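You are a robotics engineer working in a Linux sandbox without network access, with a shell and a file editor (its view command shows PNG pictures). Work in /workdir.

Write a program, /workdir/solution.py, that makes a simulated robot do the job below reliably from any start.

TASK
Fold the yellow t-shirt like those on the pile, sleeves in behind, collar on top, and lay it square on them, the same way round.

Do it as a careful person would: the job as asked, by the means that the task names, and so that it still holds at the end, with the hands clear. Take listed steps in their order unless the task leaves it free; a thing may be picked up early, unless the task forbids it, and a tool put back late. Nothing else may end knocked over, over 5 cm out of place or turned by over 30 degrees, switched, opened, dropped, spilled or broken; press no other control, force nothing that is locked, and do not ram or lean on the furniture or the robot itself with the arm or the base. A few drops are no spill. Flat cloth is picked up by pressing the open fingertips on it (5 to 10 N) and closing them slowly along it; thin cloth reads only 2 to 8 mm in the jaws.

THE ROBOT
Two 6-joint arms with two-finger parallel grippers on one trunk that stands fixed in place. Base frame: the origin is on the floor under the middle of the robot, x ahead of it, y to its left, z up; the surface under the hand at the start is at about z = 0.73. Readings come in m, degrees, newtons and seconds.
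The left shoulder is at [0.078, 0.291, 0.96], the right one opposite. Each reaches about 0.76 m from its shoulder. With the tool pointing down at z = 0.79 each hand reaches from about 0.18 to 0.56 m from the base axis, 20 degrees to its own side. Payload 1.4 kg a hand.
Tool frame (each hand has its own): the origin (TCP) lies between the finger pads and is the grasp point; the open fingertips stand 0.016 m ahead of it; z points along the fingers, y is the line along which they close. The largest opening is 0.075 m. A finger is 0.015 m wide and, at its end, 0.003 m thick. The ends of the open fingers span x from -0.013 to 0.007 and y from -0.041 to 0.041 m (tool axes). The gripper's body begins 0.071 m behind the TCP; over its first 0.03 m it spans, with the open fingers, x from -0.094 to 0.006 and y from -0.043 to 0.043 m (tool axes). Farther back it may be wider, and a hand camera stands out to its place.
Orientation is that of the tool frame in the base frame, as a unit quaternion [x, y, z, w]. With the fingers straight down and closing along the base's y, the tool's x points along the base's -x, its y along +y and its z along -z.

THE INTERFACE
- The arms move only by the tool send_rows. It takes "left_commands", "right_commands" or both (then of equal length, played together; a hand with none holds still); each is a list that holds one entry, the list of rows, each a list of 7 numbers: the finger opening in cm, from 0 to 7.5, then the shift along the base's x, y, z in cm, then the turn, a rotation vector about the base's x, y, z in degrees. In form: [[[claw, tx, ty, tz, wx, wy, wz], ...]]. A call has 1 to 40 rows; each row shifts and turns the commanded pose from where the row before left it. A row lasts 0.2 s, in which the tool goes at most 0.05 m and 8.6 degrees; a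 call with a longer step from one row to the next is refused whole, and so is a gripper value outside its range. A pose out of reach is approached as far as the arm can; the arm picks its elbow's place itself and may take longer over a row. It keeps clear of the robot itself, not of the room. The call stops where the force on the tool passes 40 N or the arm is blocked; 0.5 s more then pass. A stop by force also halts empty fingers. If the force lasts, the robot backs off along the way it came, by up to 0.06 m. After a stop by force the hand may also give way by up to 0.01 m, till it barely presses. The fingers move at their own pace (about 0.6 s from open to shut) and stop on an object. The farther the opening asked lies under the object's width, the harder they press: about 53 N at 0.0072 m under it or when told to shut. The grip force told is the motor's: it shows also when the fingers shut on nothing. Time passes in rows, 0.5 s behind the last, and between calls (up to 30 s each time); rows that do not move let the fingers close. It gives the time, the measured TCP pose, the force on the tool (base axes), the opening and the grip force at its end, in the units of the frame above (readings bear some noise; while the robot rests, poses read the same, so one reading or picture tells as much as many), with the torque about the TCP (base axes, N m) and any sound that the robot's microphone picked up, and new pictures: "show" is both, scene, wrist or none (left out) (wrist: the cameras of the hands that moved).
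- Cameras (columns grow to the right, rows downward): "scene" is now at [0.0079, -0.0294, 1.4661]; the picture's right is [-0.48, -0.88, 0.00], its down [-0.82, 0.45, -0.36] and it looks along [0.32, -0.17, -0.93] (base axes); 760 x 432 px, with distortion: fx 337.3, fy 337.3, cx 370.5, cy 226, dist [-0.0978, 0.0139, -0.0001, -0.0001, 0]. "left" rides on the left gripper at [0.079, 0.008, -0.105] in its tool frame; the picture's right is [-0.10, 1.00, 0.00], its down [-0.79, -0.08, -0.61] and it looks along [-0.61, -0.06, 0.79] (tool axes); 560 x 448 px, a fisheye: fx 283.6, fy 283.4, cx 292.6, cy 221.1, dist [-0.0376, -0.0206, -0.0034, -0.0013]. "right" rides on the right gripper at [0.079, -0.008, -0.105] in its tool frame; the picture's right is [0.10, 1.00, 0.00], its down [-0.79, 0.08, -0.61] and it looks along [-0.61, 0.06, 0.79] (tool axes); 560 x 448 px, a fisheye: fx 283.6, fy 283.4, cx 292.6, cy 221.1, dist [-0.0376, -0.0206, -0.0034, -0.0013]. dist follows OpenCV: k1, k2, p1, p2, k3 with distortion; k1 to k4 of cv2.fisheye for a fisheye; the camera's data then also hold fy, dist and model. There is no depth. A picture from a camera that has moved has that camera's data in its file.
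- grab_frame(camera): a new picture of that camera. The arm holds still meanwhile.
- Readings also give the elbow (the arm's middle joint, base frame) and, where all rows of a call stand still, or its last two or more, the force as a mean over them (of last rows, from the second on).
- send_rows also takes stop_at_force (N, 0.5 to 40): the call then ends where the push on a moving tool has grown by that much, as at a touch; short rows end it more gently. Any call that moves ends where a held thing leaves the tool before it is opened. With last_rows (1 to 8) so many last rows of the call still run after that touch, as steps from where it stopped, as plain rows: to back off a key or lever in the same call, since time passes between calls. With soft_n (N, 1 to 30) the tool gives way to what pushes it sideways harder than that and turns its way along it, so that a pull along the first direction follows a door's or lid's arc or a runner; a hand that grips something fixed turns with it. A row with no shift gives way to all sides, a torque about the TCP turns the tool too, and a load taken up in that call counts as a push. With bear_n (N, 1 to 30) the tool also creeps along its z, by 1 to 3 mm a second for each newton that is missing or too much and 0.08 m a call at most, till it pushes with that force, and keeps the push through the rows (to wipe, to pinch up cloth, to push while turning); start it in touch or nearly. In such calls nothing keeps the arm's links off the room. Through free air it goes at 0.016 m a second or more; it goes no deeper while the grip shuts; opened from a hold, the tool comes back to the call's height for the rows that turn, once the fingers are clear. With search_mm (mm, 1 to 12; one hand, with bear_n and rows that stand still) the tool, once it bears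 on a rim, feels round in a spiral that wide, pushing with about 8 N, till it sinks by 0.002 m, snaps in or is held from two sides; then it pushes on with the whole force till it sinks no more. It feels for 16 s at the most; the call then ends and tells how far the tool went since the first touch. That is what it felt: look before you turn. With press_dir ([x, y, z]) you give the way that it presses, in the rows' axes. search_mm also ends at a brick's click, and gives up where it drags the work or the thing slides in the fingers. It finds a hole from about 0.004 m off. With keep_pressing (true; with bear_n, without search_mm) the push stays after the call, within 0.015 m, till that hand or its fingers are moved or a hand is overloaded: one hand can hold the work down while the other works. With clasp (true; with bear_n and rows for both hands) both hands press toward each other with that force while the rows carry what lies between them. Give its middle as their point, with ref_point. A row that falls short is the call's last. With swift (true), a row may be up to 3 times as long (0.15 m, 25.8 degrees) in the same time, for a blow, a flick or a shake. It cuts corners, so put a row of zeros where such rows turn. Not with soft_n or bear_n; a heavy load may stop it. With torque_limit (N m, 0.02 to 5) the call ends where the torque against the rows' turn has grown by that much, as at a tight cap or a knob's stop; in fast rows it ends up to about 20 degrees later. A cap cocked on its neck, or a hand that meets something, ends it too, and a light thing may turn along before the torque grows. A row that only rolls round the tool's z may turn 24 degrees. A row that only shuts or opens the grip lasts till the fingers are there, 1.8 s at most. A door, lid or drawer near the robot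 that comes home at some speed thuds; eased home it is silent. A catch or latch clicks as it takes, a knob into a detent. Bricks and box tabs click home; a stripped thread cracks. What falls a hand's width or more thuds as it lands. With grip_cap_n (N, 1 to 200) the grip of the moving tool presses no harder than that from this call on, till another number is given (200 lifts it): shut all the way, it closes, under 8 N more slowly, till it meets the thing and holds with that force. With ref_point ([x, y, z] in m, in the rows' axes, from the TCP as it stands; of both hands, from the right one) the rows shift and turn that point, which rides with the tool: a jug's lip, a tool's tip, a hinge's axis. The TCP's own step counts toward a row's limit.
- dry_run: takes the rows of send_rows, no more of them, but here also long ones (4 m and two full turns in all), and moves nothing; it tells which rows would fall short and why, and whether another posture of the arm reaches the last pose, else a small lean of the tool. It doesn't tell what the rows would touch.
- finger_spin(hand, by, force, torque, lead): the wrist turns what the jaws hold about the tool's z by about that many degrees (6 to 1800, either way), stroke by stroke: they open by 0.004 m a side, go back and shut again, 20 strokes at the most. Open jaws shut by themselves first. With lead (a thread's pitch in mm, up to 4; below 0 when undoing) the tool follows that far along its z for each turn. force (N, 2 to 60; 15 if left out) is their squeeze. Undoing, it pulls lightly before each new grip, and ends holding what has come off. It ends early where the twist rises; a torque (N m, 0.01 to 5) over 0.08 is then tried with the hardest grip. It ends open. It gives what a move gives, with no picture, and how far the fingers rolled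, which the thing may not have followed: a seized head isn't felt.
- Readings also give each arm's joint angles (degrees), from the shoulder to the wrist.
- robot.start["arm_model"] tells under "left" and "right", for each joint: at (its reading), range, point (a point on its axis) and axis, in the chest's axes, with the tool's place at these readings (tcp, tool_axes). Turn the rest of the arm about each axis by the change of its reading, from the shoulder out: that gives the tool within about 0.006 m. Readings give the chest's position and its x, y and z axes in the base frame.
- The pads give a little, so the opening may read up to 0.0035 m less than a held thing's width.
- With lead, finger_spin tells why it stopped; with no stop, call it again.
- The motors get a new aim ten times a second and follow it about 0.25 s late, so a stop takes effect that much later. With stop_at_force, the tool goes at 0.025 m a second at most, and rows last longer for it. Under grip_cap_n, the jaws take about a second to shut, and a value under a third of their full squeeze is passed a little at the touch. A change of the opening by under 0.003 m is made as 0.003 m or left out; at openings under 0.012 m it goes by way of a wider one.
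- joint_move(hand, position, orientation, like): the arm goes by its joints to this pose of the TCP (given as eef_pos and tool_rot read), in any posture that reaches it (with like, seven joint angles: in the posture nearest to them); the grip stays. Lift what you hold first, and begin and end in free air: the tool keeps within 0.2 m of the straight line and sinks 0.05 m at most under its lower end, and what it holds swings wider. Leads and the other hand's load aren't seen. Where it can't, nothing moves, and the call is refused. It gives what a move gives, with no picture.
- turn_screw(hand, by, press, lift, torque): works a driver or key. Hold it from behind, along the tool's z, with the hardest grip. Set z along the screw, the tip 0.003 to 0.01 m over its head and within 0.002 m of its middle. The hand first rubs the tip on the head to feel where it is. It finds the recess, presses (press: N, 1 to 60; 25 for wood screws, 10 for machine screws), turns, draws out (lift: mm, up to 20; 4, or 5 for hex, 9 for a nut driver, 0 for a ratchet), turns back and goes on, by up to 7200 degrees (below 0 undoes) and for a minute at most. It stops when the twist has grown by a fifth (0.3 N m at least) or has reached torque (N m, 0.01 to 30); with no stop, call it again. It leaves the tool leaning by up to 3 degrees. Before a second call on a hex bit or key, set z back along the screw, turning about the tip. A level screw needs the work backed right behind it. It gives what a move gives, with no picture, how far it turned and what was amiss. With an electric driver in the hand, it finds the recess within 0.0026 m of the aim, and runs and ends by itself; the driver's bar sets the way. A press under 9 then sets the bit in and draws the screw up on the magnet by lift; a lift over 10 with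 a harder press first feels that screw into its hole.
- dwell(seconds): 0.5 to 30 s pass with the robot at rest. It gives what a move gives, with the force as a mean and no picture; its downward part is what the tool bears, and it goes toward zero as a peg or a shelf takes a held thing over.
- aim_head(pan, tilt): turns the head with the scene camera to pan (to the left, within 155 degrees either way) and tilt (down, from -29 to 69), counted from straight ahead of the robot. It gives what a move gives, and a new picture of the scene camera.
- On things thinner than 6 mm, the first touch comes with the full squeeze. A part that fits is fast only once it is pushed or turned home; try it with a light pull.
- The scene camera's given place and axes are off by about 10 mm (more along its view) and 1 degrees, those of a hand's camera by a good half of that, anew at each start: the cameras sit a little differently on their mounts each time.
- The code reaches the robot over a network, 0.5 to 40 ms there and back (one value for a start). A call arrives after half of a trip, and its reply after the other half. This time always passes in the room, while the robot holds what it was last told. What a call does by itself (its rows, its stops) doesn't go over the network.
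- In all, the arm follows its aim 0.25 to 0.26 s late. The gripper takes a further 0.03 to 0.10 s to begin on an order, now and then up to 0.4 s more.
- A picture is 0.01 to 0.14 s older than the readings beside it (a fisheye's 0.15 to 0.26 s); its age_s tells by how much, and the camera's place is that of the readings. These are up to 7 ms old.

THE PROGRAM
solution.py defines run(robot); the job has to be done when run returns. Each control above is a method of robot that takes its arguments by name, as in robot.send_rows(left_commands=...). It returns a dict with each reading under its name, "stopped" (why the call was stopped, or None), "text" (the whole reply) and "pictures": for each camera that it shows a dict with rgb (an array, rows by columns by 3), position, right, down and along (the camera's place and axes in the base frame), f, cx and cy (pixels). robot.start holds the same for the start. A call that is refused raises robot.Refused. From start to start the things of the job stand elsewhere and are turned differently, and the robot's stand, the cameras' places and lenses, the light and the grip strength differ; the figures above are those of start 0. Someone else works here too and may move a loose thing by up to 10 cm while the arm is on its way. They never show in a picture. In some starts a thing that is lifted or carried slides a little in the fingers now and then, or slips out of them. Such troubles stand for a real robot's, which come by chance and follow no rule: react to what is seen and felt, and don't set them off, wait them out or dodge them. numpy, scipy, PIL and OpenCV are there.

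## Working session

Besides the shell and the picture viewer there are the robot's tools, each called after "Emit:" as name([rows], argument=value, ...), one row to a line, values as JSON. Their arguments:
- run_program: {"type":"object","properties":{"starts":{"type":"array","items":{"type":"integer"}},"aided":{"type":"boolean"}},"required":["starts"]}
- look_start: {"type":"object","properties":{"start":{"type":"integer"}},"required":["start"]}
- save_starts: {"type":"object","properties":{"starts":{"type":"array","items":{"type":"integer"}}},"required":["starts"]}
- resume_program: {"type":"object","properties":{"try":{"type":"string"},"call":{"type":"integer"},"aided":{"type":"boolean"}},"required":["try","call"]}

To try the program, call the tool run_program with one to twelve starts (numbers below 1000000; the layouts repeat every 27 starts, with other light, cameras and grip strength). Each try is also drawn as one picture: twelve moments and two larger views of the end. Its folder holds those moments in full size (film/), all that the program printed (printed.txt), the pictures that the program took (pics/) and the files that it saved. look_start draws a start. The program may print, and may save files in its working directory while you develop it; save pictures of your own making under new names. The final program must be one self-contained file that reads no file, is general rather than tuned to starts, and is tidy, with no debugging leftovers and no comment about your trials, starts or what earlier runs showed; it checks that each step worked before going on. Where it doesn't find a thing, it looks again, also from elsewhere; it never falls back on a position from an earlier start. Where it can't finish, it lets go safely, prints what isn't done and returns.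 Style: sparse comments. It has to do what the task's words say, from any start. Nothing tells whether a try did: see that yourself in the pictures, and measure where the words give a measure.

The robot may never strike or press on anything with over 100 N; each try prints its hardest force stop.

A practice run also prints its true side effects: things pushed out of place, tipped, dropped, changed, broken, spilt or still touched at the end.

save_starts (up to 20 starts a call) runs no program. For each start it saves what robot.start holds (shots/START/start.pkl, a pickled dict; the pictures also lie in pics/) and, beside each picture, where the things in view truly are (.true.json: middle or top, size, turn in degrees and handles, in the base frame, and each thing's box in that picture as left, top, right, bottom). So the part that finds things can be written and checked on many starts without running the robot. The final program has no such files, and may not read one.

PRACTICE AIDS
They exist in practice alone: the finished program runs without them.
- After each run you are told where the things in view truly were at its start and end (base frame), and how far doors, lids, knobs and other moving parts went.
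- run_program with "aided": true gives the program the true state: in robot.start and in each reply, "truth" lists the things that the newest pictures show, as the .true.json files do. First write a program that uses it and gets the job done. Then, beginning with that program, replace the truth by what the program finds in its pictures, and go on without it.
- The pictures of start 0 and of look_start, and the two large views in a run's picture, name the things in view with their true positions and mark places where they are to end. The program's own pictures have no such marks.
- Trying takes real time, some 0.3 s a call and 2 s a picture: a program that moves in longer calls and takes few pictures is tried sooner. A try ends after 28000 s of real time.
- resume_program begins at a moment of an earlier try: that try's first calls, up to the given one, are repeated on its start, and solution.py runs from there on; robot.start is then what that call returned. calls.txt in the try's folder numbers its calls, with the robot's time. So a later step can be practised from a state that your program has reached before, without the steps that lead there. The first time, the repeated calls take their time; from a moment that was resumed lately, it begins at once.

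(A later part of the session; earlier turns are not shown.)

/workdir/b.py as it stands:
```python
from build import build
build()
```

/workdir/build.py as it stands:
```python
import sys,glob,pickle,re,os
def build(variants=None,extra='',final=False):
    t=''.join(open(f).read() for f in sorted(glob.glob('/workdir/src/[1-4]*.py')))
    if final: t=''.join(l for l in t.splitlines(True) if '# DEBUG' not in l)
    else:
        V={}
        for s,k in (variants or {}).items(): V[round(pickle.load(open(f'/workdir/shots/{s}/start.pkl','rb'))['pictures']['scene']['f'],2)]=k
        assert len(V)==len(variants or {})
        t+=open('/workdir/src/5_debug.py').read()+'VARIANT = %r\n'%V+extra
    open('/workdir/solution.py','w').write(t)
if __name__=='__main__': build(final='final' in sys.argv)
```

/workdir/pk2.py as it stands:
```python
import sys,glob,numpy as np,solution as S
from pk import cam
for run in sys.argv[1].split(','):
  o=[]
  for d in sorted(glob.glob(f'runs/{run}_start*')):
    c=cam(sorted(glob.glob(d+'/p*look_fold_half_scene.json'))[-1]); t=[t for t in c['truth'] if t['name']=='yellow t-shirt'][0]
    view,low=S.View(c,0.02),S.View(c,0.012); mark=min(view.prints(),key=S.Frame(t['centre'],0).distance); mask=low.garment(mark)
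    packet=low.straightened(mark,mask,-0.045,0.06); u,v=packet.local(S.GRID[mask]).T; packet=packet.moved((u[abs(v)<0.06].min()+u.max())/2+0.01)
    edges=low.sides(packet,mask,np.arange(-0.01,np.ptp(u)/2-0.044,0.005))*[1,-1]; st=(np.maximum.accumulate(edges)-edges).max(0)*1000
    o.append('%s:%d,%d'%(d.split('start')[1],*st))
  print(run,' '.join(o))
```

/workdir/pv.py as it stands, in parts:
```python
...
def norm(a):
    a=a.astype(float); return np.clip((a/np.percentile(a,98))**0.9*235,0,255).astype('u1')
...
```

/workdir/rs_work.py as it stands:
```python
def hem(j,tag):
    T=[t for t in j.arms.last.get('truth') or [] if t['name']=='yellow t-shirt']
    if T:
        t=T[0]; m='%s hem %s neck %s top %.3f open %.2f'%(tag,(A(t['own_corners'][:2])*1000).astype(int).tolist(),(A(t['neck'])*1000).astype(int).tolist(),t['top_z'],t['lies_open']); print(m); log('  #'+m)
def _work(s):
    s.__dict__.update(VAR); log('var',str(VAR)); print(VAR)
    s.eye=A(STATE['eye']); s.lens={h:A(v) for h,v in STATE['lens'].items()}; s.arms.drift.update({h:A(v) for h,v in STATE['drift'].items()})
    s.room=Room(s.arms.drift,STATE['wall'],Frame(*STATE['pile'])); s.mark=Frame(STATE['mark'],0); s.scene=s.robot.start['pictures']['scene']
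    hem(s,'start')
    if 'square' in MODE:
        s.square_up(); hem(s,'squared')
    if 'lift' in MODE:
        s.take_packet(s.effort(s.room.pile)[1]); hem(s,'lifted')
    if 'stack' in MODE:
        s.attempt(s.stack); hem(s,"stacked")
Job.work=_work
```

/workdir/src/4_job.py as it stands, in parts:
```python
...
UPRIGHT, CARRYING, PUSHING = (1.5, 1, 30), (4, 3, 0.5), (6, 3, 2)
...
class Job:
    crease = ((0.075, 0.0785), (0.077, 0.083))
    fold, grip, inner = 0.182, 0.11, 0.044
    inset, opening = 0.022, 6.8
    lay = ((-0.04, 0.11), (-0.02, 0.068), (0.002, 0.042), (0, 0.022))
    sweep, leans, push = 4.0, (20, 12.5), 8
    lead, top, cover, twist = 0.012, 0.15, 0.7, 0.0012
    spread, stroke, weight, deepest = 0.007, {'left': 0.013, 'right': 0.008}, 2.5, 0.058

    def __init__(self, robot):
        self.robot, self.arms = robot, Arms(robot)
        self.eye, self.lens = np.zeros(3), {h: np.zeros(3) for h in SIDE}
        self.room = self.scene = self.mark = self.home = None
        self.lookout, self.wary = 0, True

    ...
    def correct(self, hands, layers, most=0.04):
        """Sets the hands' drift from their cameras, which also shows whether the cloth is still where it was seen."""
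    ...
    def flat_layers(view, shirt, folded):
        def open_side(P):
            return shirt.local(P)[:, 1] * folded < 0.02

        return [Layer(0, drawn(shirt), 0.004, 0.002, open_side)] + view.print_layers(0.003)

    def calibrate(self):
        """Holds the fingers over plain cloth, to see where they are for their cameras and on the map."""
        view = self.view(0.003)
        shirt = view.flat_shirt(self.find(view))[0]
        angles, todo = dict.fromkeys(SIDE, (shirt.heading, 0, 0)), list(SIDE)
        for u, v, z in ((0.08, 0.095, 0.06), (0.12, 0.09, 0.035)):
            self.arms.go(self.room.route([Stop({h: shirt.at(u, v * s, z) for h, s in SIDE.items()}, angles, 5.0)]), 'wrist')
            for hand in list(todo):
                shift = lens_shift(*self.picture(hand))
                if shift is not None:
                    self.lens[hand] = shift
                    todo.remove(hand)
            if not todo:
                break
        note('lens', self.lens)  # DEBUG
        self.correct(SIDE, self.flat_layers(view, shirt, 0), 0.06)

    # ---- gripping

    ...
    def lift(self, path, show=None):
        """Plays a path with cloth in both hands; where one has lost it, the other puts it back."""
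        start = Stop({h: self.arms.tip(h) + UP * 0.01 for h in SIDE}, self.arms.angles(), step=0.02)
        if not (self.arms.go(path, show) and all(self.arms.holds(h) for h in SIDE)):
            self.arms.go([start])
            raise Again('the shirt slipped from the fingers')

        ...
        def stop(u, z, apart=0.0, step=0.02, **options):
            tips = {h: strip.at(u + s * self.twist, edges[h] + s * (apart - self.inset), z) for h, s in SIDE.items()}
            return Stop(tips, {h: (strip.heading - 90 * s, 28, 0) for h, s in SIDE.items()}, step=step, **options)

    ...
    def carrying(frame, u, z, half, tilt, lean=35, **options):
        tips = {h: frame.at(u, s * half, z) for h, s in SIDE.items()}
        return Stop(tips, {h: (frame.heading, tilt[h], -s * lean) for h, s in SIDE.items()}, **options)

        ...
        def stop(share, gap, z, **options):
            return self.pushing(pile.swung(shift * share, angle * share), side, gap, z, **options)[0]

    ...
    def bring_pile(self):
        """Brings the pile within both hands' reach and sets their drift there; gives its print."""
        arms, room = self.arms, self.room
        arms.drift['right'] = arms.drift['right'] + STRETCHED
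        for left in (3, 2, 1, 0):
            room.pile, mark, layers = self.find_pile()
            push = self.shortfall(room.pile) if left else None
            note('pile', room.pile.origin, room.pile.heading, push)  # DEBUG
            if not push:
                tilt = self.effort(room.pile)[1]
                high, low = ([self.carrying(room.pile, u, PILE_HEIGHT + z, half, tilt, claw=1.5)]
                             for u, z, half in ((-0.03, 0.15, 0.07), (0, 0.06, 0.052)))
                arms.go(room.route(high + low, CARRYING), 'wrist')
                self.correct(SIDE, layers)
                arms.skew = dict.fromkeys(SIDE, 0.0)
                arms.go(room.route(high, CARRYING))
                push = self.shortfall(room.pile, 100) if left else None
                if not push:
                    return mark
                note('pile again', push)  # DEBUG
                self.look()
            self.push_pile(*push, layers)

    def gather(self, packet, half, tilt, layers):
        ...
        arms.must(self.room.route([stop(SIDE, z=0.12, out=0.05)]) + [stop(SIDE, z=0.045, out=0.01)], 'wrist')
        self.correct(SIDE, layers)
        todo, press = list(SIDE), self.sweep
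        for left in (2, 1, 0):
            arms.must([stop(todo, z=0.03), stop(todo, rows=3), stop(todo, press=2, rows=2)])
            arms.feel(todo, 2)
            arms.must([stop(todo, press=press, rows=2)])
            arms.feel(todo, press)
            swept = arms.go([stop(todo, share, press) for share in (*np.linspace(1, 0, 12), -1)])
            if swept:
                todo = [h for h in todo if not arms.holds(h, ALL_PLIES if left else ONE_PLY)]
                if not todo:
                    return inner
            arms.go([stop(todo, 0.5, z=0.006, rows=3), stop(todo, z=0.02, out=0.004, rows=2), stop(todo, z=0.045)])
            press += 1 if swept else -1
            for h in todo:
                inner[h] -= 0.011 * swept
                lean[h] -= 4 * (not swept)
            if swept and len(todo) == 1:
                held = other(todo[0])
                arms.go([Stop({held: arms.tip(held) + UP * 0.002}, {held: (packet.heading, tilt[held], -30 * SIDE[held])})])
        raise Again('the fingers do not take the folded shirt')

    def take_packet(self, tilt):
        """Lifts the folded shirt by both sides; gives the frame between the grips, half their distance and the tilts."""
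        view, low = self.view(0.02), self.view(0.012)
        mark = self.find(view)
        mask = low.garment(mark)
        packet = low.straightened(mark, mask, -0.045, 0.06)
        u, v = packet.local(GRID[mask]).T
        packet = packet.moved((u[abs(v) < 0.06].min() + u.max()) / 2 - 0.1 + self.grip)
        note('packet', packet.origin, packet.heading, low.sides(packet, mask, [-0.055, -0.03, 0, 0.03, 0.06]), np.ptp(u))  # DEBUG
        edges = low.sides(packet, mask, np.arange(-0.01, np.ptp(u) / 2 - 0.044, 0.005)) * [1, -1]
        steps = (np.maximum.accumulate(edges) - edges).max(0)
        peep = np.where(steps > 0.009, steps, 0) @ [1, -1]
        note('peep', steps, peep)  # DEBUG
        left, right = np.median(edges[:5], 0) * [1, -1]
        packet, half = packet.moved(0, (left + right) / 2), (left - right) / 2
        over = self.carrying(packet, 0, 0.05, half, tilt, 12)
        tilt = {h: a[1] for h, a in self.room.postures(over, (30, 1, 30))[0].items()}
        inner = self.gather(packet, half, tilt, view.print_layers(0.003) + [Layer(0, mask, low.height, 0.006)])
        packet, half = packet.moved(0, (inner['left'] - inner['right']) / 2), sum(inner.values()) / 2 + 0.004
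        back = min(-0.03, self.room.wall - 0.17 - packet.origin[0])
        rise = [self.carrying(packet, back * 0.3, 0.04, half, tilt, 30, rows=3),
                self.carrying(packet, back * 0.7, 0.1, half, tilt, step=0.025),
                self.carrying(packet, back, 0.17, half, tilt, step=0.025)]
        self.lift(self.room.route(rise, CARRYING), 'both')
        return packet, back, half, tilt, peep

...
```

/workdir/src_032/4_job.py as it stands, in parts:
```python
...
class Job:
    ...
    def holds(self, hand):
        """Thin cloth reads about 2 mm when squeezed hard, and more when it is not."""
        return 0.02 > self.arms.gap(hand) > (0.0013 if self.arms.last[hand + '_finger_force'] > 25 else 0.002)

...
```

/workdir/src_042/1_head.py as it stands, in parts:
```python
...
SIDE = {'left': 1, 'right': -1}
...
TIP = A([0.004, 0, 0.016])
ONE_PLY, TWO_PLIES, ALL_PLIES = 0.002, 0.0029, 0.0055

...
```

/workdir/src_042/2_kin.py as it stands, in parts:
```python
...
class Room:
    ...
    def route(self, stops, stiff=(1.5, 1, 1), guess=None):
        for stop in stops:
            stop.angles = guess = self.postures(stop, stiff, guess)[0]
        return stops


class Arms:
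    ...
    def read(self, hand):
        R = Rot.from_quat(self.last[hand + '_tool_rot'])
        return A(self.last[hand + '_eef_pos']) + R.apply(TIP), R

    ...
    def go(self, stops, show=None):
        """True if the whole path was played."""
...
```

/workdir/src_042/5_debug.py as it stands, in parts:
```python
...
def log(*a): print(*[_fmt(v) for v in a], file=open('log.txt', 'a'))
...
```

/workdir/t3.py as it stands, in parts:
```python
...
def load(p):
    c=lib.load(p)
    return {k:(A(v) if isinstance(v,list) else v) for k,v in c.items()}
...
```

```bash
cd /workdir && cat > fw.py <<'E'
import sys,glob,json,re,numpy as np,solution as S
R=[]
for run in sys.argv[1].split(','):
  for d in sorted(glob.glob(f'runs/{run}_start*')):
    L=open(d+'/log.txt').read(); out=[]
    for tag in ('fold_half','peek','stack'):
        P=sorted(glob.glob(d+f'/p*look_{tag}_scene.json'))
        t=[t for t in json.load(open(P[-1])).get('truth') or [] if t['name']=='yellow t-shirt'] if P else []
        if not t: out+=[np.nan]*2; continue
        t=t[0]; c=np.array(t['corners'])[:,:2]; e=np.array(t['neck'])[:2]-np.array(t['centre'])[:2]; c=c[np.argsort(c@e)]
        out+=[np.linalg.norm(c[0]-c[1])*1000,np.linalg.norm(c[2]-c[3])*1000]
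    st=np.array(eval(re.findall(r'#strip \S+ \S+ (\S+)',L)[-1])); w=(st[:,0]-st[:,1])*1000
    R.append(out+list(w)); print(d[5:].ljust(13),re.findall(r'#side (\S+)',L)[0].rjust(2),'near/far: mat %3.0f %3.0f  laid %3.0f %3.0f  final %3.0f %3.0f'%tuple(out),' strip',w.astype(int), 'mid',(st.mean(1)*1000).astype(int))
print(np.nanmean(R,0).round(),np.nanstd(R,0).round())
E
python3 b.py; python3 fw.py 042; python3 fw.py 044; python3 pk2.py 044
```

```text
042_start108   1 near/far: mat 156 199  laid 150 170  final 147 164  strip [150 152 164 173 183] mid [-3  0  0  0  0]
042_start109   1 near/far: mat 157 191  laid 158 188  final 165 189  strip [160 159 168 172 177] mid [-3  0  1  0  0]
042_start110  -1 near/far: mat 154 194  laid 162 194  final 162 194  strip [161 160 168 167 172] mid [2 0 0 0 1]
042_start115   1 near/far: mat 163 199  laid 155 201  final 154 199  strip [154 156 166 172 181] mid [-3 -1  1  0  0]
042_start120  -1 near/far: mat 156 176  laid 151 171  final 157 179  strip [154 142 150 160 164] mid [ 6  1 -1 -1  2]
042_start121   1 near/far: mat 146 184  laid 157 175  final 156 177  strip [135 139 143 152 163] mid [ 0  0  0 -1  1]
042_start122   1 near/far: mat 152 189  laid 162 180  final 161 189  strip [156 154 158 162 170] mid [-3  0  1 -1  0]
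042_start125  -1 near/far: mat 163 201  laid 161 148  final 161 162  strip [159 162 170 172 183] mid [1 0 0 0 1]
042_start127   1 near/far: mat 157 187  laid 172 177  final 171 175  strip [160 155 156 166 178] mid [-1  0  1 -1  1]
042_start132  -1 near/far: mat 157 180  laid 157 171  final 157 181  strip [160 158 160 164 166] mid [ 1  0  0 -1  2]
042_start133  -1 near/far: mat 149 201  laid 151 186  final 151 179  strip [155 152 160 169 177] mid [2 1 0 0 2]
042_start134   1 near/far: mat 136 170  laid 146 172  final 146 172  strip [156 152 152 156 164] mid [-1  1  0 -1  1]
[154. 189. 157. 178. 157. 180. 155. 153. 160. 165. 173.] [ 7. 10.  7. 13.  7. 11.  7.  7.  8.  7.  7.]
044_start108   1 near/far: mat 155 214  laid 155 191  final 156 205  strip [144 148 158 174 186] mid [-1  0  0 -1  0]
044_start111   1 near/far: mat 157 209  laid 159 197  final 157 198  strip [158 162 170 176 187] mid [0 0 0 0 0]
044_start112   1 near/far: mat 161 192  laid 148 187  final 147 190  strip [144 150 162 172 178] mid [-1  0  1  0  0]
044_start114  -1 near/far: mat 143 202  laid 154 200  final 154 201  strip [146 146 154 162 172] mid [ 1 -1  1  1  1]
044_start116  -1 near/far: mat 145 181  laid 148 182  final 148 181  strip [154 146 152 160 168] mid [ 1 -1  0  0 -1]
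044_start117   1 near/far: mat 156 196  laid 156 189  final 156 198  strip [154 156 162 167 170] mid [-1 -1 -1 -1  0]
044_start120  -1 near/far: mat 149 199  laid 152 172  final 153 189  strip [156 154 162 168 176] mid [ 2  1 -2 -1  5]
044_start121   1 near/far: mat 140 210  laid 145 189  final 145 199  strip [129 139 149 160 172] mid [-1  0  0 -1  0]
044_start123  -1 near/far: mat 164 175  laid 168 174  final 167 186  strip [160 160 163 162 159] mid [ 2  0 -1  0  0]
044_start125  -1 near/far: mat 160 180  laid 166 179  final 167 183  strip [156 161 167 170 177] mid [4 0 0 0 1]
044_start127   1 near/far: mat 145 170  laid 149 172  final 149 172  strip [153 150 154 157 159] mid [ 0 -1  1  0  0]
044_start133  -1 near/far: mat 146 202  laid 155 188  final 155 190  strip [149 149 153 159 165] mid [2 0 0 0 0]
[152. 194. 155. 185. 154. 191. 150. 152. 159. 166. 172.] [ 8. 14.  7.  9.  7.  9.  8.  7.  6.  6.  9.]
044 108:0,0 111:1,0 112:1,0 114:0,0 116:0,0 117:0,0 120:6,1 121:0,3 123:0,0 125:1,0 127:9,0 133:0,0
```

```bash
cd /workdir && cp -r src src_044 && python3 - <<'E'
import re
p='src/4_job.py'; t=open(p).read()
def rep(a,b):
    global t
    assert t.count(a)==1,a; t=t.replace(a,b)
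rep("crease = ((0.075, 0.0785), (0.077, 0.083))","crease = ((0.073, 0.079), (0.075, 0.0835))")
rep("4.0, (20, 12.5), 8","4.0, (20, 11.5), 8")
rep("self.room = self.scene = self.mark = self.home = None","self.room = self.scene = self.mark = self.home = self.upright_skew = None")
rep("""        self.correct(SIDE, self.flat_layers(view, shirt, 0), 0.06)
""","""        self.correct(SIDE, self.flat_layers(view, shirt, 0), 0.06)
        self.upright_skew = dict(self.arms.skew)
""")
rep("""        self.correct(SIDE, layers)
        todo, press = list(SIDE), self.sweep
""","""        self.correct(SIDE, layers)
        arms.skew = {h: (arms.skew[h] + self.upright_skew[h]) / 2 for h in SIDE}
        todo, press = list(SIDE), self.sweep
""")
rep("""            swept = arms.go([stop(todo, share, press) for share in (*np.linspace(1, 0, 12), -1)])
            if swept:
                todo = [h for h in todo if not arms.holds(h, ALL_PLIES if left else ONE_PLY)]
""","""            # The last stretch is shut in one go, from rest, so that the fingers squeeze fully.
            swept = arms.go([stop(todo, share, press) for share in np.linspace(1, 0.18, 10)])
            swept = swept and arms.go([stop(todo, share, press) for share in (0.09, 0, -1)])
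            if swept:
                todo = [h for h in todo if not arms.holds(h, BOTH_HALVES if left else ONE_PLY)]
""")
rep("lean[h] -= 4 * (not swept)","lean[h] -= 2 if swept else 4")
rep("""        self.lift(self.room.route(rise, CARRYING), 'both')
""","""        self.arms.go(self.room.route([self.carrying(packet, back * 0.2, 0.028, half, tilt, 26, rows=3)], CARRYING), 'wrist')  # DEBUG
        self.lift(self.room.route(rise, CARRYING), 'scene')
""")
open(p,'w').write(t)
p='src/1_head.py'; t=open(p).read()
rep("ONE_PLY, TWO_PLIES, ALL_PLIES = 0.002, 0.0029, 0.0055","ONE_PLY, TWO_PLIES, ALL_PLIES, BOTH_HALVES = 0.002, 0.0029, 0.0055, 0.0063")
open(p,'w').write(t)
E
sed -i "s/s.room=Room/s.upright_skew=dict(left=0,right=0); s.room=Room/" rs_work.py; python3 b.py && python3 fake.py 14 3 | tail -5; python3 b.py
```

```text
  #effort (np.float64(-193.11996716631887), 0, 0)
  #packet [0.324,0.01,0.73] 1.055 [[0.093,-0.093],[0.091,-0.093],[0.096,-0.096],[0.098,-0.098],[0.101,-0.097]] 0.217
  #peep [0.0,0.002] 0.000
  #pile print 0.000 0.000
  #top [-0.044,-0.014] 2.870
```

Emit:
run_program(starts=[112,125,108,113,119,124,126,128,129,130,131,118], aided=true)

```text
start 112: the program ran to its end; ended at 140 s after 50 calls; force stops 0; side effects: none; picture: runs/046_start112/film.png
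truly, at the start (base frame, m): yellow t-shirt middle [0.401, -0.084, 0.732], its own corners (two of the hem, then the upper outer ends) [[0.202, 0.074, 0.732], [0.19, -0.227, 0.732], [0.493, -0.318, 0.733], [0.51, 0.142, 0.733]], the middle of its top edge [0.581, -0.091, 0.732], 100% lying open; folded yellow t-shirt middle [0.351, 0.29, 0.76], turned -82.0 degrees; folded yellow t-shirt middle [0.344, 0.297, 0.74], turned -85.0 degrees; checked towel middle [0.256, -0.541, 0.752], its own corners [[0.225, -0.435, 0.731], [0.184, -0.504, 0.731], [0.321, -0.659, 0.731], [0.336, -0.485, 0.737]], 22% lying open; teal tray middle [0.522, -0.56, 0.742], turned -90.0 degrees
truly, at the end (base frame, m): yellow t-shirt middle [0.343, 0.288, 0.783], its own corners (two of the hem, then the upper outer ends) [[0.414, 0.361, 0.775], [0.428, 0.251, 0.776], [0.402, 0.318, 0.777], [0.387, 0.287, 0.776]], the middle of its top edge [0.438, 0.311, 0.772], 30% lying open; folded yellow t-shirt middle [0.351, 0.29, 0.76], turned -82.0 degrees; folded yellow t-shirt middle [0.344, 0.297, 0.74], turned -85.0 degrees; checked towel middle [0.256, -0.541, 0.752], its own corners [[0.225, -0.435, 0.731], [0.184, -0.504, 0.731], [0.321, -0.659, 0.731], [0.336, -0.485, 0.737]], 22% lying open
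truly, parts that move: door lever turns from 0 (shut) to 40 (open) degrees: -0 at the start, -0 to -0 on the way, -0 at the end

start 125: the program ran to its end; ended at 191 s after 59 calls; force stops 0; side effects: none; picture: runs/046_start125/film.png
truly, at the start (base frame, m): yellow t-shirt middle [0.472, 0.069, 0.732], its own corners (two of the hem, then the upper outer ends) [[0.259, 0.208, 0.732], [0.276, -0.093, 0.732], [0.586, -0.155, 0.733], [0.559, 0.305, 0.733]], the middle of its top edge [0.652, 0.08, 0.732], 100% lying open; checked towel middle [0.357, -0.391, 0.752], its own corners [[0.325, -0.285, 0.731], [0.284, -0.354, 0.731], [0.421, -0.508, 0.731], [0.436, -0.335, 0.737]], 22% lying open
truly, at the end (base frame, m): yellow t-shirt middle [0.501, 0.464, 0.782], its own corners (two of the hem, then the upper outer ends) [[0.582, 0.484, 0.775], [0.572, 0.431, 0.78], [0.554, 0.463, 0.777], [0.535, 0.442, 0.782]], the middle of its top edge [0.599, 0.438, 0.77], 28% lying open; checked towel middle [0.357, -0.391, 0.752], its own corners [[0.325, -0.285, 0.731], [0.284, -0.354, 0.731], [0.421, -0.508, 0.731], [0.436, -0.335, 0.737]], 22% lying open; folded yellow t-shirt middle [0.495, 0.441, 0.76], turned -101.0 degrees; folded yellow t-shirt middle [0.488, 0.443, 0.74], turned -103.0 degrees

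start 108: the program ran to its end; ended at 194 s after 62 calls; force stops 0; side effects: none; picture: runs/046_start108/film.png
truly, at the start (base frame, m): yellow t-shirt middle [0.416, -0.025, 0.732], its own corners (two of the hem, then the upper outer ends) [[0.218, 0.134, 0.732], [0.204, -0.167, 0.732], [0.507, -0.26, 0.733], [0.527, 0.2, 0.733]], the middle of its top edge [0.596, -0.033, 0.732], 100% lying open; checked towel middle [0.256, -0.441, 0.752], its own corners [[0.225, -0.335, 0.731], [0.184, -0.404, 0.731], [0.321, -0.559, 0.731], [0.336, -0.385, 0.737]], 22% lying open; folded yellow t-shirt middle [0.483, 0.358, 0.76], turned -74.0 degrees; folded yellow t-shirt middle [0.475, 0.364, 0.74], turned -77.0 degrees; teal tray middle [0.522, -0.46, 0.742], turned -90.0 degrees
truly, at the end (base frame, m): yellow t-shirt middle [0.484, 0.327, 0.783], its own corners (two of the hem, then the upper outer ends) [[0.53, 0.393, 0.783], [0.558, 0.296, 0.775], [0.557, 0.357, 0.772], [0.546, 0.371, 0.774]], the middle of its top edge [0.592, 0.337, 0.772], 30% lying open; checked towel middle [0.256, -0.441, 0.752], its own corners [[0.225, -0.335, 0.731], [0.184, -0.404, 0.731], [0.321, -0.559, 0.731], [0.336, -0.385, 0.737]], 22% lying open; folded yellow t-shirt middle [0.497, 0.341, 0.76], turned -75.0 degrees; folded yellow t-shirt middle [0.492, 0.333, 0.74], turned -80.0 degrees; teal tray middle [0.522, -0.46, 0.742], turned -90.0 degrees
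truly, parts that move: second window handle turns from 0 (shut) to 90 (open) degrees: 0 at the start, 0 to 0 on the way, 0 at the end

start 113: the program ran to its end; ended at 141 s after 51 calls; force stops 0; side effects: none; picture: runs/046_start113/film.png
truly, at the start (base frame, m): yellow t-shirt middle [0.382, -0.122, 0.732], its own corners (two of the hem, then the upper outer ends) [[0.17, 0.019, 0.732], [0.184, -0.282, 0.732], [0.493, -0.347, 0.733], [0.472, 0.113, 0.733]], the middle of its top edge [0.562, -0.114, 0.732], 100% lying open; folded yellow t-shirt middle [0.356, 0.284, 0.76], turned -103.0 degrees; folded yellow t-shirt middle [0.349, 0.289, 0.74], turned -106.0 degrees; checked towel middle [0.306, -0.541, 0.752], its own corners [[0.275, -0.435, 0.731], [0.234, -0.504, 0.731], [0.371, -0.659, 0.731], [0.386, -0.485, 0.737]], 22% lying open
truly, at the end (base frame, m): yellow t-shirt middle [0.348, 0.283, 0.784], its own corners (two of the hem, then the upper outer ends) [[0.415, 0.321, 0.775], [0.421, 0.251, 0.776], [0.395, 0.301, 0.788], [0.409, 0.255, 0.784]], the middle of its top edge [0.443, 0.241, 0.772], 29% lying open; folded yellow t-shirt middle [0.356, 0.284, 0.76], turned -103.0 degrees; folded yellow t-shirt middle [0.349, 0.289, 0.74], turned -106.0 degrees; checked towel middle [0.306, -0.541, 0.752], its own corners [[0.275, -0.435, 0.731], [0.234, -0.504, 0.731], [0.371, -0.659, 0.731], [0.386, -0.485, 0.737]], 22% lying open
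truly, parts that move: second window handle turns from 0 (shut) to 90 (open) degrees: 0 at the start, 0 to 0 on the way, 0 at the end; door lever turns from 0 (shut) to 40 (open) degrees: -0 at the start, -0 to -0 on the way, -0 at the end

start 119: the program ran to its end; ended at 144 s after 50 calls; force stops 0; side effects: none; picture: runs/046_start119/film.png
truly, at the start (base frame, m): yellow t-shirt middle [0.382, -0.053, 0.732], its own corners (two of the hem, then the upper outer ends) [[0.171, 0.089, 0.732], [0.183, -0.212, 0.732], [0.492, -0.279, 0.733], [0.473, 0.181, 0.733]], the middle of its top edge [0.562, -0.045, 0.732], 100% lying open; checked towel middle [0.306, -0.491, 0.752], its own corners [[0.275, -0.385, 0.731], [0.234, -0.454, 0.731], [0.371, -0.609, 0.731], [0.386, -0.435, 0.737]], 22% lying open; folded yellow t-shirt middle [0.422, 0.313, 0.76], turned -75.0 degrees; folded yellow t-shirt middle [0.415, 0.32, 0.74], turned -77.0 degrees; teal tray middle [0.572, -0.51, 0.742], turned -90.0 degrees
truly, at the end (base frame, m): yellow t-shirt middle [0.413, 0.314, 0.784], its own corners (two of the hem, then the upper outer ends) [[0.474, 0.376, 0.776], [0.489, 0.293, 0.778], [0.447, 0.349, 0.781], [0.436, 0.335, 0.789]], the middle of its top edge [0.511, 0.34, 0.772], 28% lying open; folded yellow t-shirt middle [0.422, 0.313, 0.76], turned -75.0 degrees; folded yellow t-shirt middle [0.415, 0.32, 0.74], turned -77.0 degrees; checked towel middle [0.306, -0.491, 0.752], its own corners [[0.275, -0.385, 0.731], [0.234, -0.454, 0.731], [0.371, -0.609, 0.731], [0.386, -0.435, 0.737]], 22% lying open
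truly, parts that move: second window handle turns from 0 (shut) to 90 (open) degrees: 0 at the start, 0 to 0 on the way, 0 at the end

start 124: the program ran to its end; ended at 146 s after 51 calls; force stops 0; side effects: none; picture: runs/046_start124/film.png
truly, at the start (base frame, m): yellow t-shirt middle [0.466, -0.034, 0.732], its own corners (two of the hem, then the upper outer ends) [[0.271, 0.129, 0.732], [0.251, -0.171, 0.732], [0.551, -0.271, 0.733], [0.582, 0.188, 0.733]], the middle of its top edge [0.646, -0.047, 0.732], 100% lying open; folded yellow t-shirt middle [0.321, 0.321, 0.76], turned -82.0 degrees; folded yellow t-shirt middle [0.314, 0.328, 0.74], turned -85.0 degrees; checked towel middle [0.306, -0.491, 0.752], its own corners [[0.275, -0.385, 0.731], [0.234, -0.454, 0.731], [0.371, -0.609, 0.731], [0.386, -0.435, 0.737]], 22% lying open
truly, at the end (base frame, m): yellow t-shirt middle [0.314, 0.321, 0.783], its own corners (two of the hem, then the upper outer ends) [[0.379, 0.377, 0.775], [0.383, 0.303, 0.78], [0.364, 0.357, 0.784], [0.376, 0.312, 0.779]], the middle of its top edge [0.413, 0.331, 0.772], 29% lying open; folded yellow t-shirt middle [0.321, 0.321, 0.76], turned -82.0 degrees; folded yellow t-shirt middle [0.314, 0.328, 0.74], turned -85.0 degrees; checked towel middle [0.306, -0.491, 0.752], its own corners [[0.275, -0.385, 0.731], [0.234, -0.454, 0.731], [0.371, -0.609, 0.731], [0.386, -0.435, 0.737]], 22% lying open; teal tray middle [0.572, -0.51, 0.742], turned -90.0 degrees
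truly, parts that move: door lever turns from 0 (shut) to 40 (open) degrees: -0 at the start, -0 to -0 on the way, -0 at the end; second window handle turns from 0 (shut) to 90 (open) degrees: 0 at the start, 0 to 0 on the way, 0 at the end

start 126: the program ran to its end; ended at 169 s after 57 calls; force stops 0; side effects: none; picture: runs/046_start126/film.png
truly, at the start (base frame, m): yellow t-shirt middle [0.462, -0.008, 0.732], its own corners (two of the hem, then the upper outer ends) [[0.253, 0.136, 0.732], [0.261, -0.165, 0.732], [0.569, -0.235, 0.733], [0.556, 0.225, 0.733]], the middle of its top edge [0.642, -0.003, 0.732], 100% lying open; checked towel middle [0.306, -0.441, 0.752], its own corners [[0.275, -0.335, 0.731], [0.234, -0.404, 0.731], [0.371, -0.559, 0.731], [0.386, -0.385, 0.737]], 22% lying open; folded yellow t-shirt middle [0.347, 0.38, 0.76], turned -74.0 degrees; folded yellow t-shirt middle [0.339, 0.387, 0.74], turned -77.0 degrees
truly, at the end (base frame, m): yellow t-shirt middle [0.35, 0.364, 0.784], its own corners (two of the hem, then the upper outer ends) [[0.388, 0.43, 0.78], [0.425, 0.381, 0.775], [0.384, 0.39, 0.779], [0.413, 0.375, 0.783]], the middle of its top edge [0.451, 0.375, 0.772], 28% lying open; folded yellow t-shirt middle [0.356, 0.364, 0.76], turned -72.0 degrees; folded yellow t-shirt middle [0.349, 0.369, 0.74], turned -74.0 degrees; checked towel middle [0.306, -0.441, 0.752], its own corners [[0.275, -0.335, 0.731], [0.234, -0.404, 0.731], [0.371, -0.559, 0.731], [0.386, -0.385, 0.737]], 22% lying open; teal tray middle [0.572, -0.46, 0.742], turned -90.0 degrees
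truly, parts that move: second window handle turns from 0 (shut) to 90 (open) degrees: 0 at the start, 0 to 0 on the way, 0 at the end; door lever turns from 0 (shut) to 40 (open) degrees: -0 at the start, -0 to -0 on the way, -0 at the end

start 128: the program ran to its end; ended at 140 s after 50 calls; force stops 0; side effects: none; picture: runs/046_start128/film.png
truly, at the start (base frame, m): yellow t-shirt middle [0.406, -0.05, 0.732], its own corners (two of the hem, then the upper outer ends) [[0.213, 0.116, 0.732], [0.19, -0.184, 0.732], [0.489, -0.287, 0.733], [0.524, 0.172, 0.733]], the middle of its top edge [0.585, -0.063, 0.732], 100% lying open; folded yellow t-shirt middle [0.316, 0.335, 0.76], turned -79.0 degrees; folded yellow t-shirt middle [0.309, 0.341, 0.74], turned -81.0 degrees; checked towel middle [0.256, -0.491, 0.752], its own corners [[0.225, -0.385, 0.731], [0.184, -0.454, 0.731], [0.321, -0.609, 0.731], [0.336, -0.435, 0.737]], 22% lying open; teal tray middle [0.522, -0.51, 0.742], turned -90.0 degrees
truly, at the end (base frame, m): yellow t-shirt middle [0.307, 0.337, 0.783], its own corners (two of the hem, then the upper outer ends) [[0.374, 0.398, 0.773], [0.387, 0.29, 0.775], [0.36, 0.381, 0.783], [0.37, 0.324, 0.777]], the middle of its top edge [0.408, 0.346, 0.772], 30% lying open; folded yellow t-shirt middle [0.316, 0.334, 0.76], turned -79.0 degrees; folded yellow t-shirt middle [0.309, 0.341, 0.74], turned -81.0 degrees; checked towel middle [0.256, -0.491, 0.752], its own corners [[0.225, -0.385, 0.731], [0.184, -0.454, 0.731], [0.321, -0.609, 0.731], [0.336, -0.435, 0.737]], 22% lying open; teal tray middle [0.522, -0.51, 0.742], turned -90.0 degrees
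truly, parts that move: second window handle turns from 0 (shut) to 90 (open) degrees: 0 at the start, 0 to 0 on the way, 0 at the end

start 129: the program ran to its end; ended at 139 s after 50 calls; force stops 0; side effects: none; picture: runs/046_start129/film.png
truly, at the start (base frame, m): yellow t-shirt middle [0.4, -0.119, 0.732], its own corners (two of the hem, then the upper outer ends) [[0.227, 0.068, 0.732], [0.17, -0.228, 0.733], [0.455, -0.364, 0.733], [0.543, 0.088, 0.733]], the middle of its top edge [0.576, -0.154, 0.732], 100% lying open; folded yellow t-shirt middle [0.376, 0.265, 0.76], turned -63.0 degrees; folded yellow t-shirt middle [0.367, 0.268, 0.74], turned -66.0 degrees; checked towel middle [0.256, -0.541, 0.752], its own corners [[0.225, -0.435, 0.731], [0.184, -0.504, 0.731], [0.321, -0.659, 0.731], [0.336, -0.485, 0.737]], 22% lying open; teal tray middle [0.522, -0.56, 0.742], turned -90.0 degrees
truly, at the end (base frame, m): yellow t-shirt middle [0.369, 0.257, 0.783], its own corners (two of the hem, then the upper outer ends) [[0.422, 0.321, 0.775], [0.439, 0.259, 0.776], [0.41, 0.291, 0.777], [0.415, 0.293, 0.781]], the middle of its top edge [0.461, 0.294, 0.773], 31% lying open; folded yellow t-shirt middle [0.376, 0.265, 0.76], turned -63.0 degrees; folded yellow t-shirt middle [0.367, 0.268, 0.74], turned -66.0 degrees; checked towel middle [0.256, -0.541, 0.752], its own corners [[0.225, -0.435, 0.731], [0.184, -0.504, 0.731], [0.321, -0.659, 0.731], [0.336, -0.485, 0.737]], 22% lying open
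truly, parts that move: second window handle turns from 0 (shut) to 90 (open) degrees: 0 at the start, 0 to 0 on the way, 0 at the end; door lever turns from 0 (shut) to 40 (open) degrees: -0 at the start, -0 to -0 on the way, -0 at the end

start 130: the program ran to its end; ended at 154 s after 53 calls; force stops 0; side effects: none; picture: runs/046_start130/film.png
truly, at the start (base frame, m): yellow t-shirt middle [0.494, -0.13, 0.732], its own corners (two of the hem, then the upper outer ends) [[0.302, 0.037, 0.732], [0.277, -0.263, 0.732], [0.576, -0.367, 0.733], [0.613, 0.092, 0.733]], the middle of its top edge [0.673, -0.144, 0.732], 100% lying open; folded yellow t-shirt middle [0.511, 0.274, 0.76], turned -58.0 degrees; folded yellow t-shirt middle [0.501, 0.273, 0.74], turned -60.0 degrees
truly, at the end (base frame, m): yellow t-shirt middle [0.511, 0.251, 0.784], its own corners (two of the hem, then the upper outer ends) [[0.561, 0.295, 0.782], [0.577, 0.227, 0.783], [0.581, 0.277, 0.772], [0.568, 0.261, 0.778]], the middle of its top edge [0.604, 0.296, 0.772], 30% lying open; folded yellow t-shirt middle [0.524, 0.253, 0.76], turned -66.0 degrees; folded yellow t-shirt middle [0.515, 0.258, 0.74], turned -69.0 degrees; checked towel middle [0.356, -0.542, 0.752], its own corners [[0.325, -0.435, 0.731], [0.284, -0.504, 0.731], [0.421, -0.659, 0.731], [0.436, -0.485, 0.737]], 22% lying open
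truly, parts that move: door lever turns from 0 (shut) to 40 (open) degrees: -0 at the start, -0 to -0 on the way, -0 at the end

start 131: the program ran to its end; ended at 140 s after 50 calls; force stops 0; side effects: none; picture: runs/046_start131/film.png
truly, at the start (base frame, m): yellow t-shirt middle [0.424, -0.065, 0.732], its own corners (two of the hem, then the upper outer ends) [[0.209, 0.071, 0.732], [0.23, -0.23, 0.732], [0.541, -0.287, 0.733], [0.508, 0.172, 0.733]], the middle of its top edge [0.603, -0.052, 0.732], 100% lying open; checked towel middle [0.256, -0.491, 0.752], its own corners [[0.225, -0.385, 0.731], [0.184, -0.454, 0.731], [0.321, -0.609, 0.731], [0.336, -0.435, 0.737]], 22% lying open; teal tray middle [0.522, -0.51, 0.742], turned -90.0 degrees; folded yellow t-shirt middle [0.396, 0.335, 0.76], turned -92.0 degrees; folded yellow t-shirt middle [0.39, 0.339, 0.74], turned -95.0 degrees
truly, at the end (base frame, m): yellow t-shirt middle [0.386, 0.333, 0.783], its own corners (two of the hem, then the upper outer ends) [[0.464, 0.36, 0.772], [0.459, 0.299, 0.777], [0.426, 0.368, 0.783], [0.425, 0.314, 0.782]], the middle of its top edge [0.486, 0.322, 0.772], 27% lying open; folded yellow t-shirt middle [0.396, 0.334, 0.76], turned -92.0 degrees; folded yellow t-shirt middle [0.39, 0.339, 0.74], turned -95.0 degrees; checked towel middle [0.256, -0.491, 0.752], its own corners [[0.225, -0.385, 0.731], [0.184, -0.454, 0.731], [0.321, -0.609, 0.731], [0.336, -0.435, 0.737]], 22% lying open; teal tray middle [0.522, -0.51, 0.742], turned -90.0 degrees
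truly, parts that move: second window handle turns from 0 (shut) to 90 (open) degrees: 0 at the start, 0 to 0 on the way, 0 at the end

start 118: the program ran to its end; ended at 168 s after 72 calls; force stops 0; side effects: none; picture: runs/046_start118/film.png
truly, at the start (base frame, m): yellow t-shirt middle [0.411, -0.02, 0.732], its own corners (two of the hem, then the upper outer ends) [[0.209, 0.135, 0.732], [0.202, -0.166, 0.732], [0.506, -0.253, 0.733], [0.517, 0.208, 0.733]], the middle of its top edge [0.591, -0.024, 0.732], 100% lying open; folded yellow t-shirt middle [0.394, 0.407, 0.76], turned -96.0 degrees; folded yellow t-shirt middle [0.388, 0.412, 0.74], turned -99.0 degrees; checked towel middle [0.256, -0.441, 0.752], its own corners [[0.225, -0.335, 0.731], [0.184, -0.404, 0.731], [0.321, -0.559, 0.731], [0.336, -0.385, 0.737]], 22% lying open; teal tray middle [0.522, -0.46, 0.742], turned -90.0 degrees
truly, at the end (base frame, m): yellow t-shirt middle [0.381, -0.014, 0.737], its own corners (two of the hem, then the upper outer ends) [[0.182, -0.017, 0.733], [0.185, -0.091, 0.732], [0.488, -0.183, 0.732], [0.464, -0.026, 0.731]], the middle of its top edge [0.556, 0.032, 0.732], 61% lying open; folded yellow t-shirt middle [0.394, 0.407, 0.76], turned -96.0 degrees; checked towel middle [0.256, -0.441, 0.752], its own corners [[0.225, -0.335, 0.731], [0.184, -0.404, 0.731], [0.321, -0.559, 0.731], [0.336, -0.385, 0.737]], 22% lying open; folded yellow t-shirt middle [0.388, 0.412, 0.74], turned -99.0 degrees; teal tray middle [0.522, -0.46, 0.742], turned -90.0 degrees
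Not done: the fingers do not take the cloth
```

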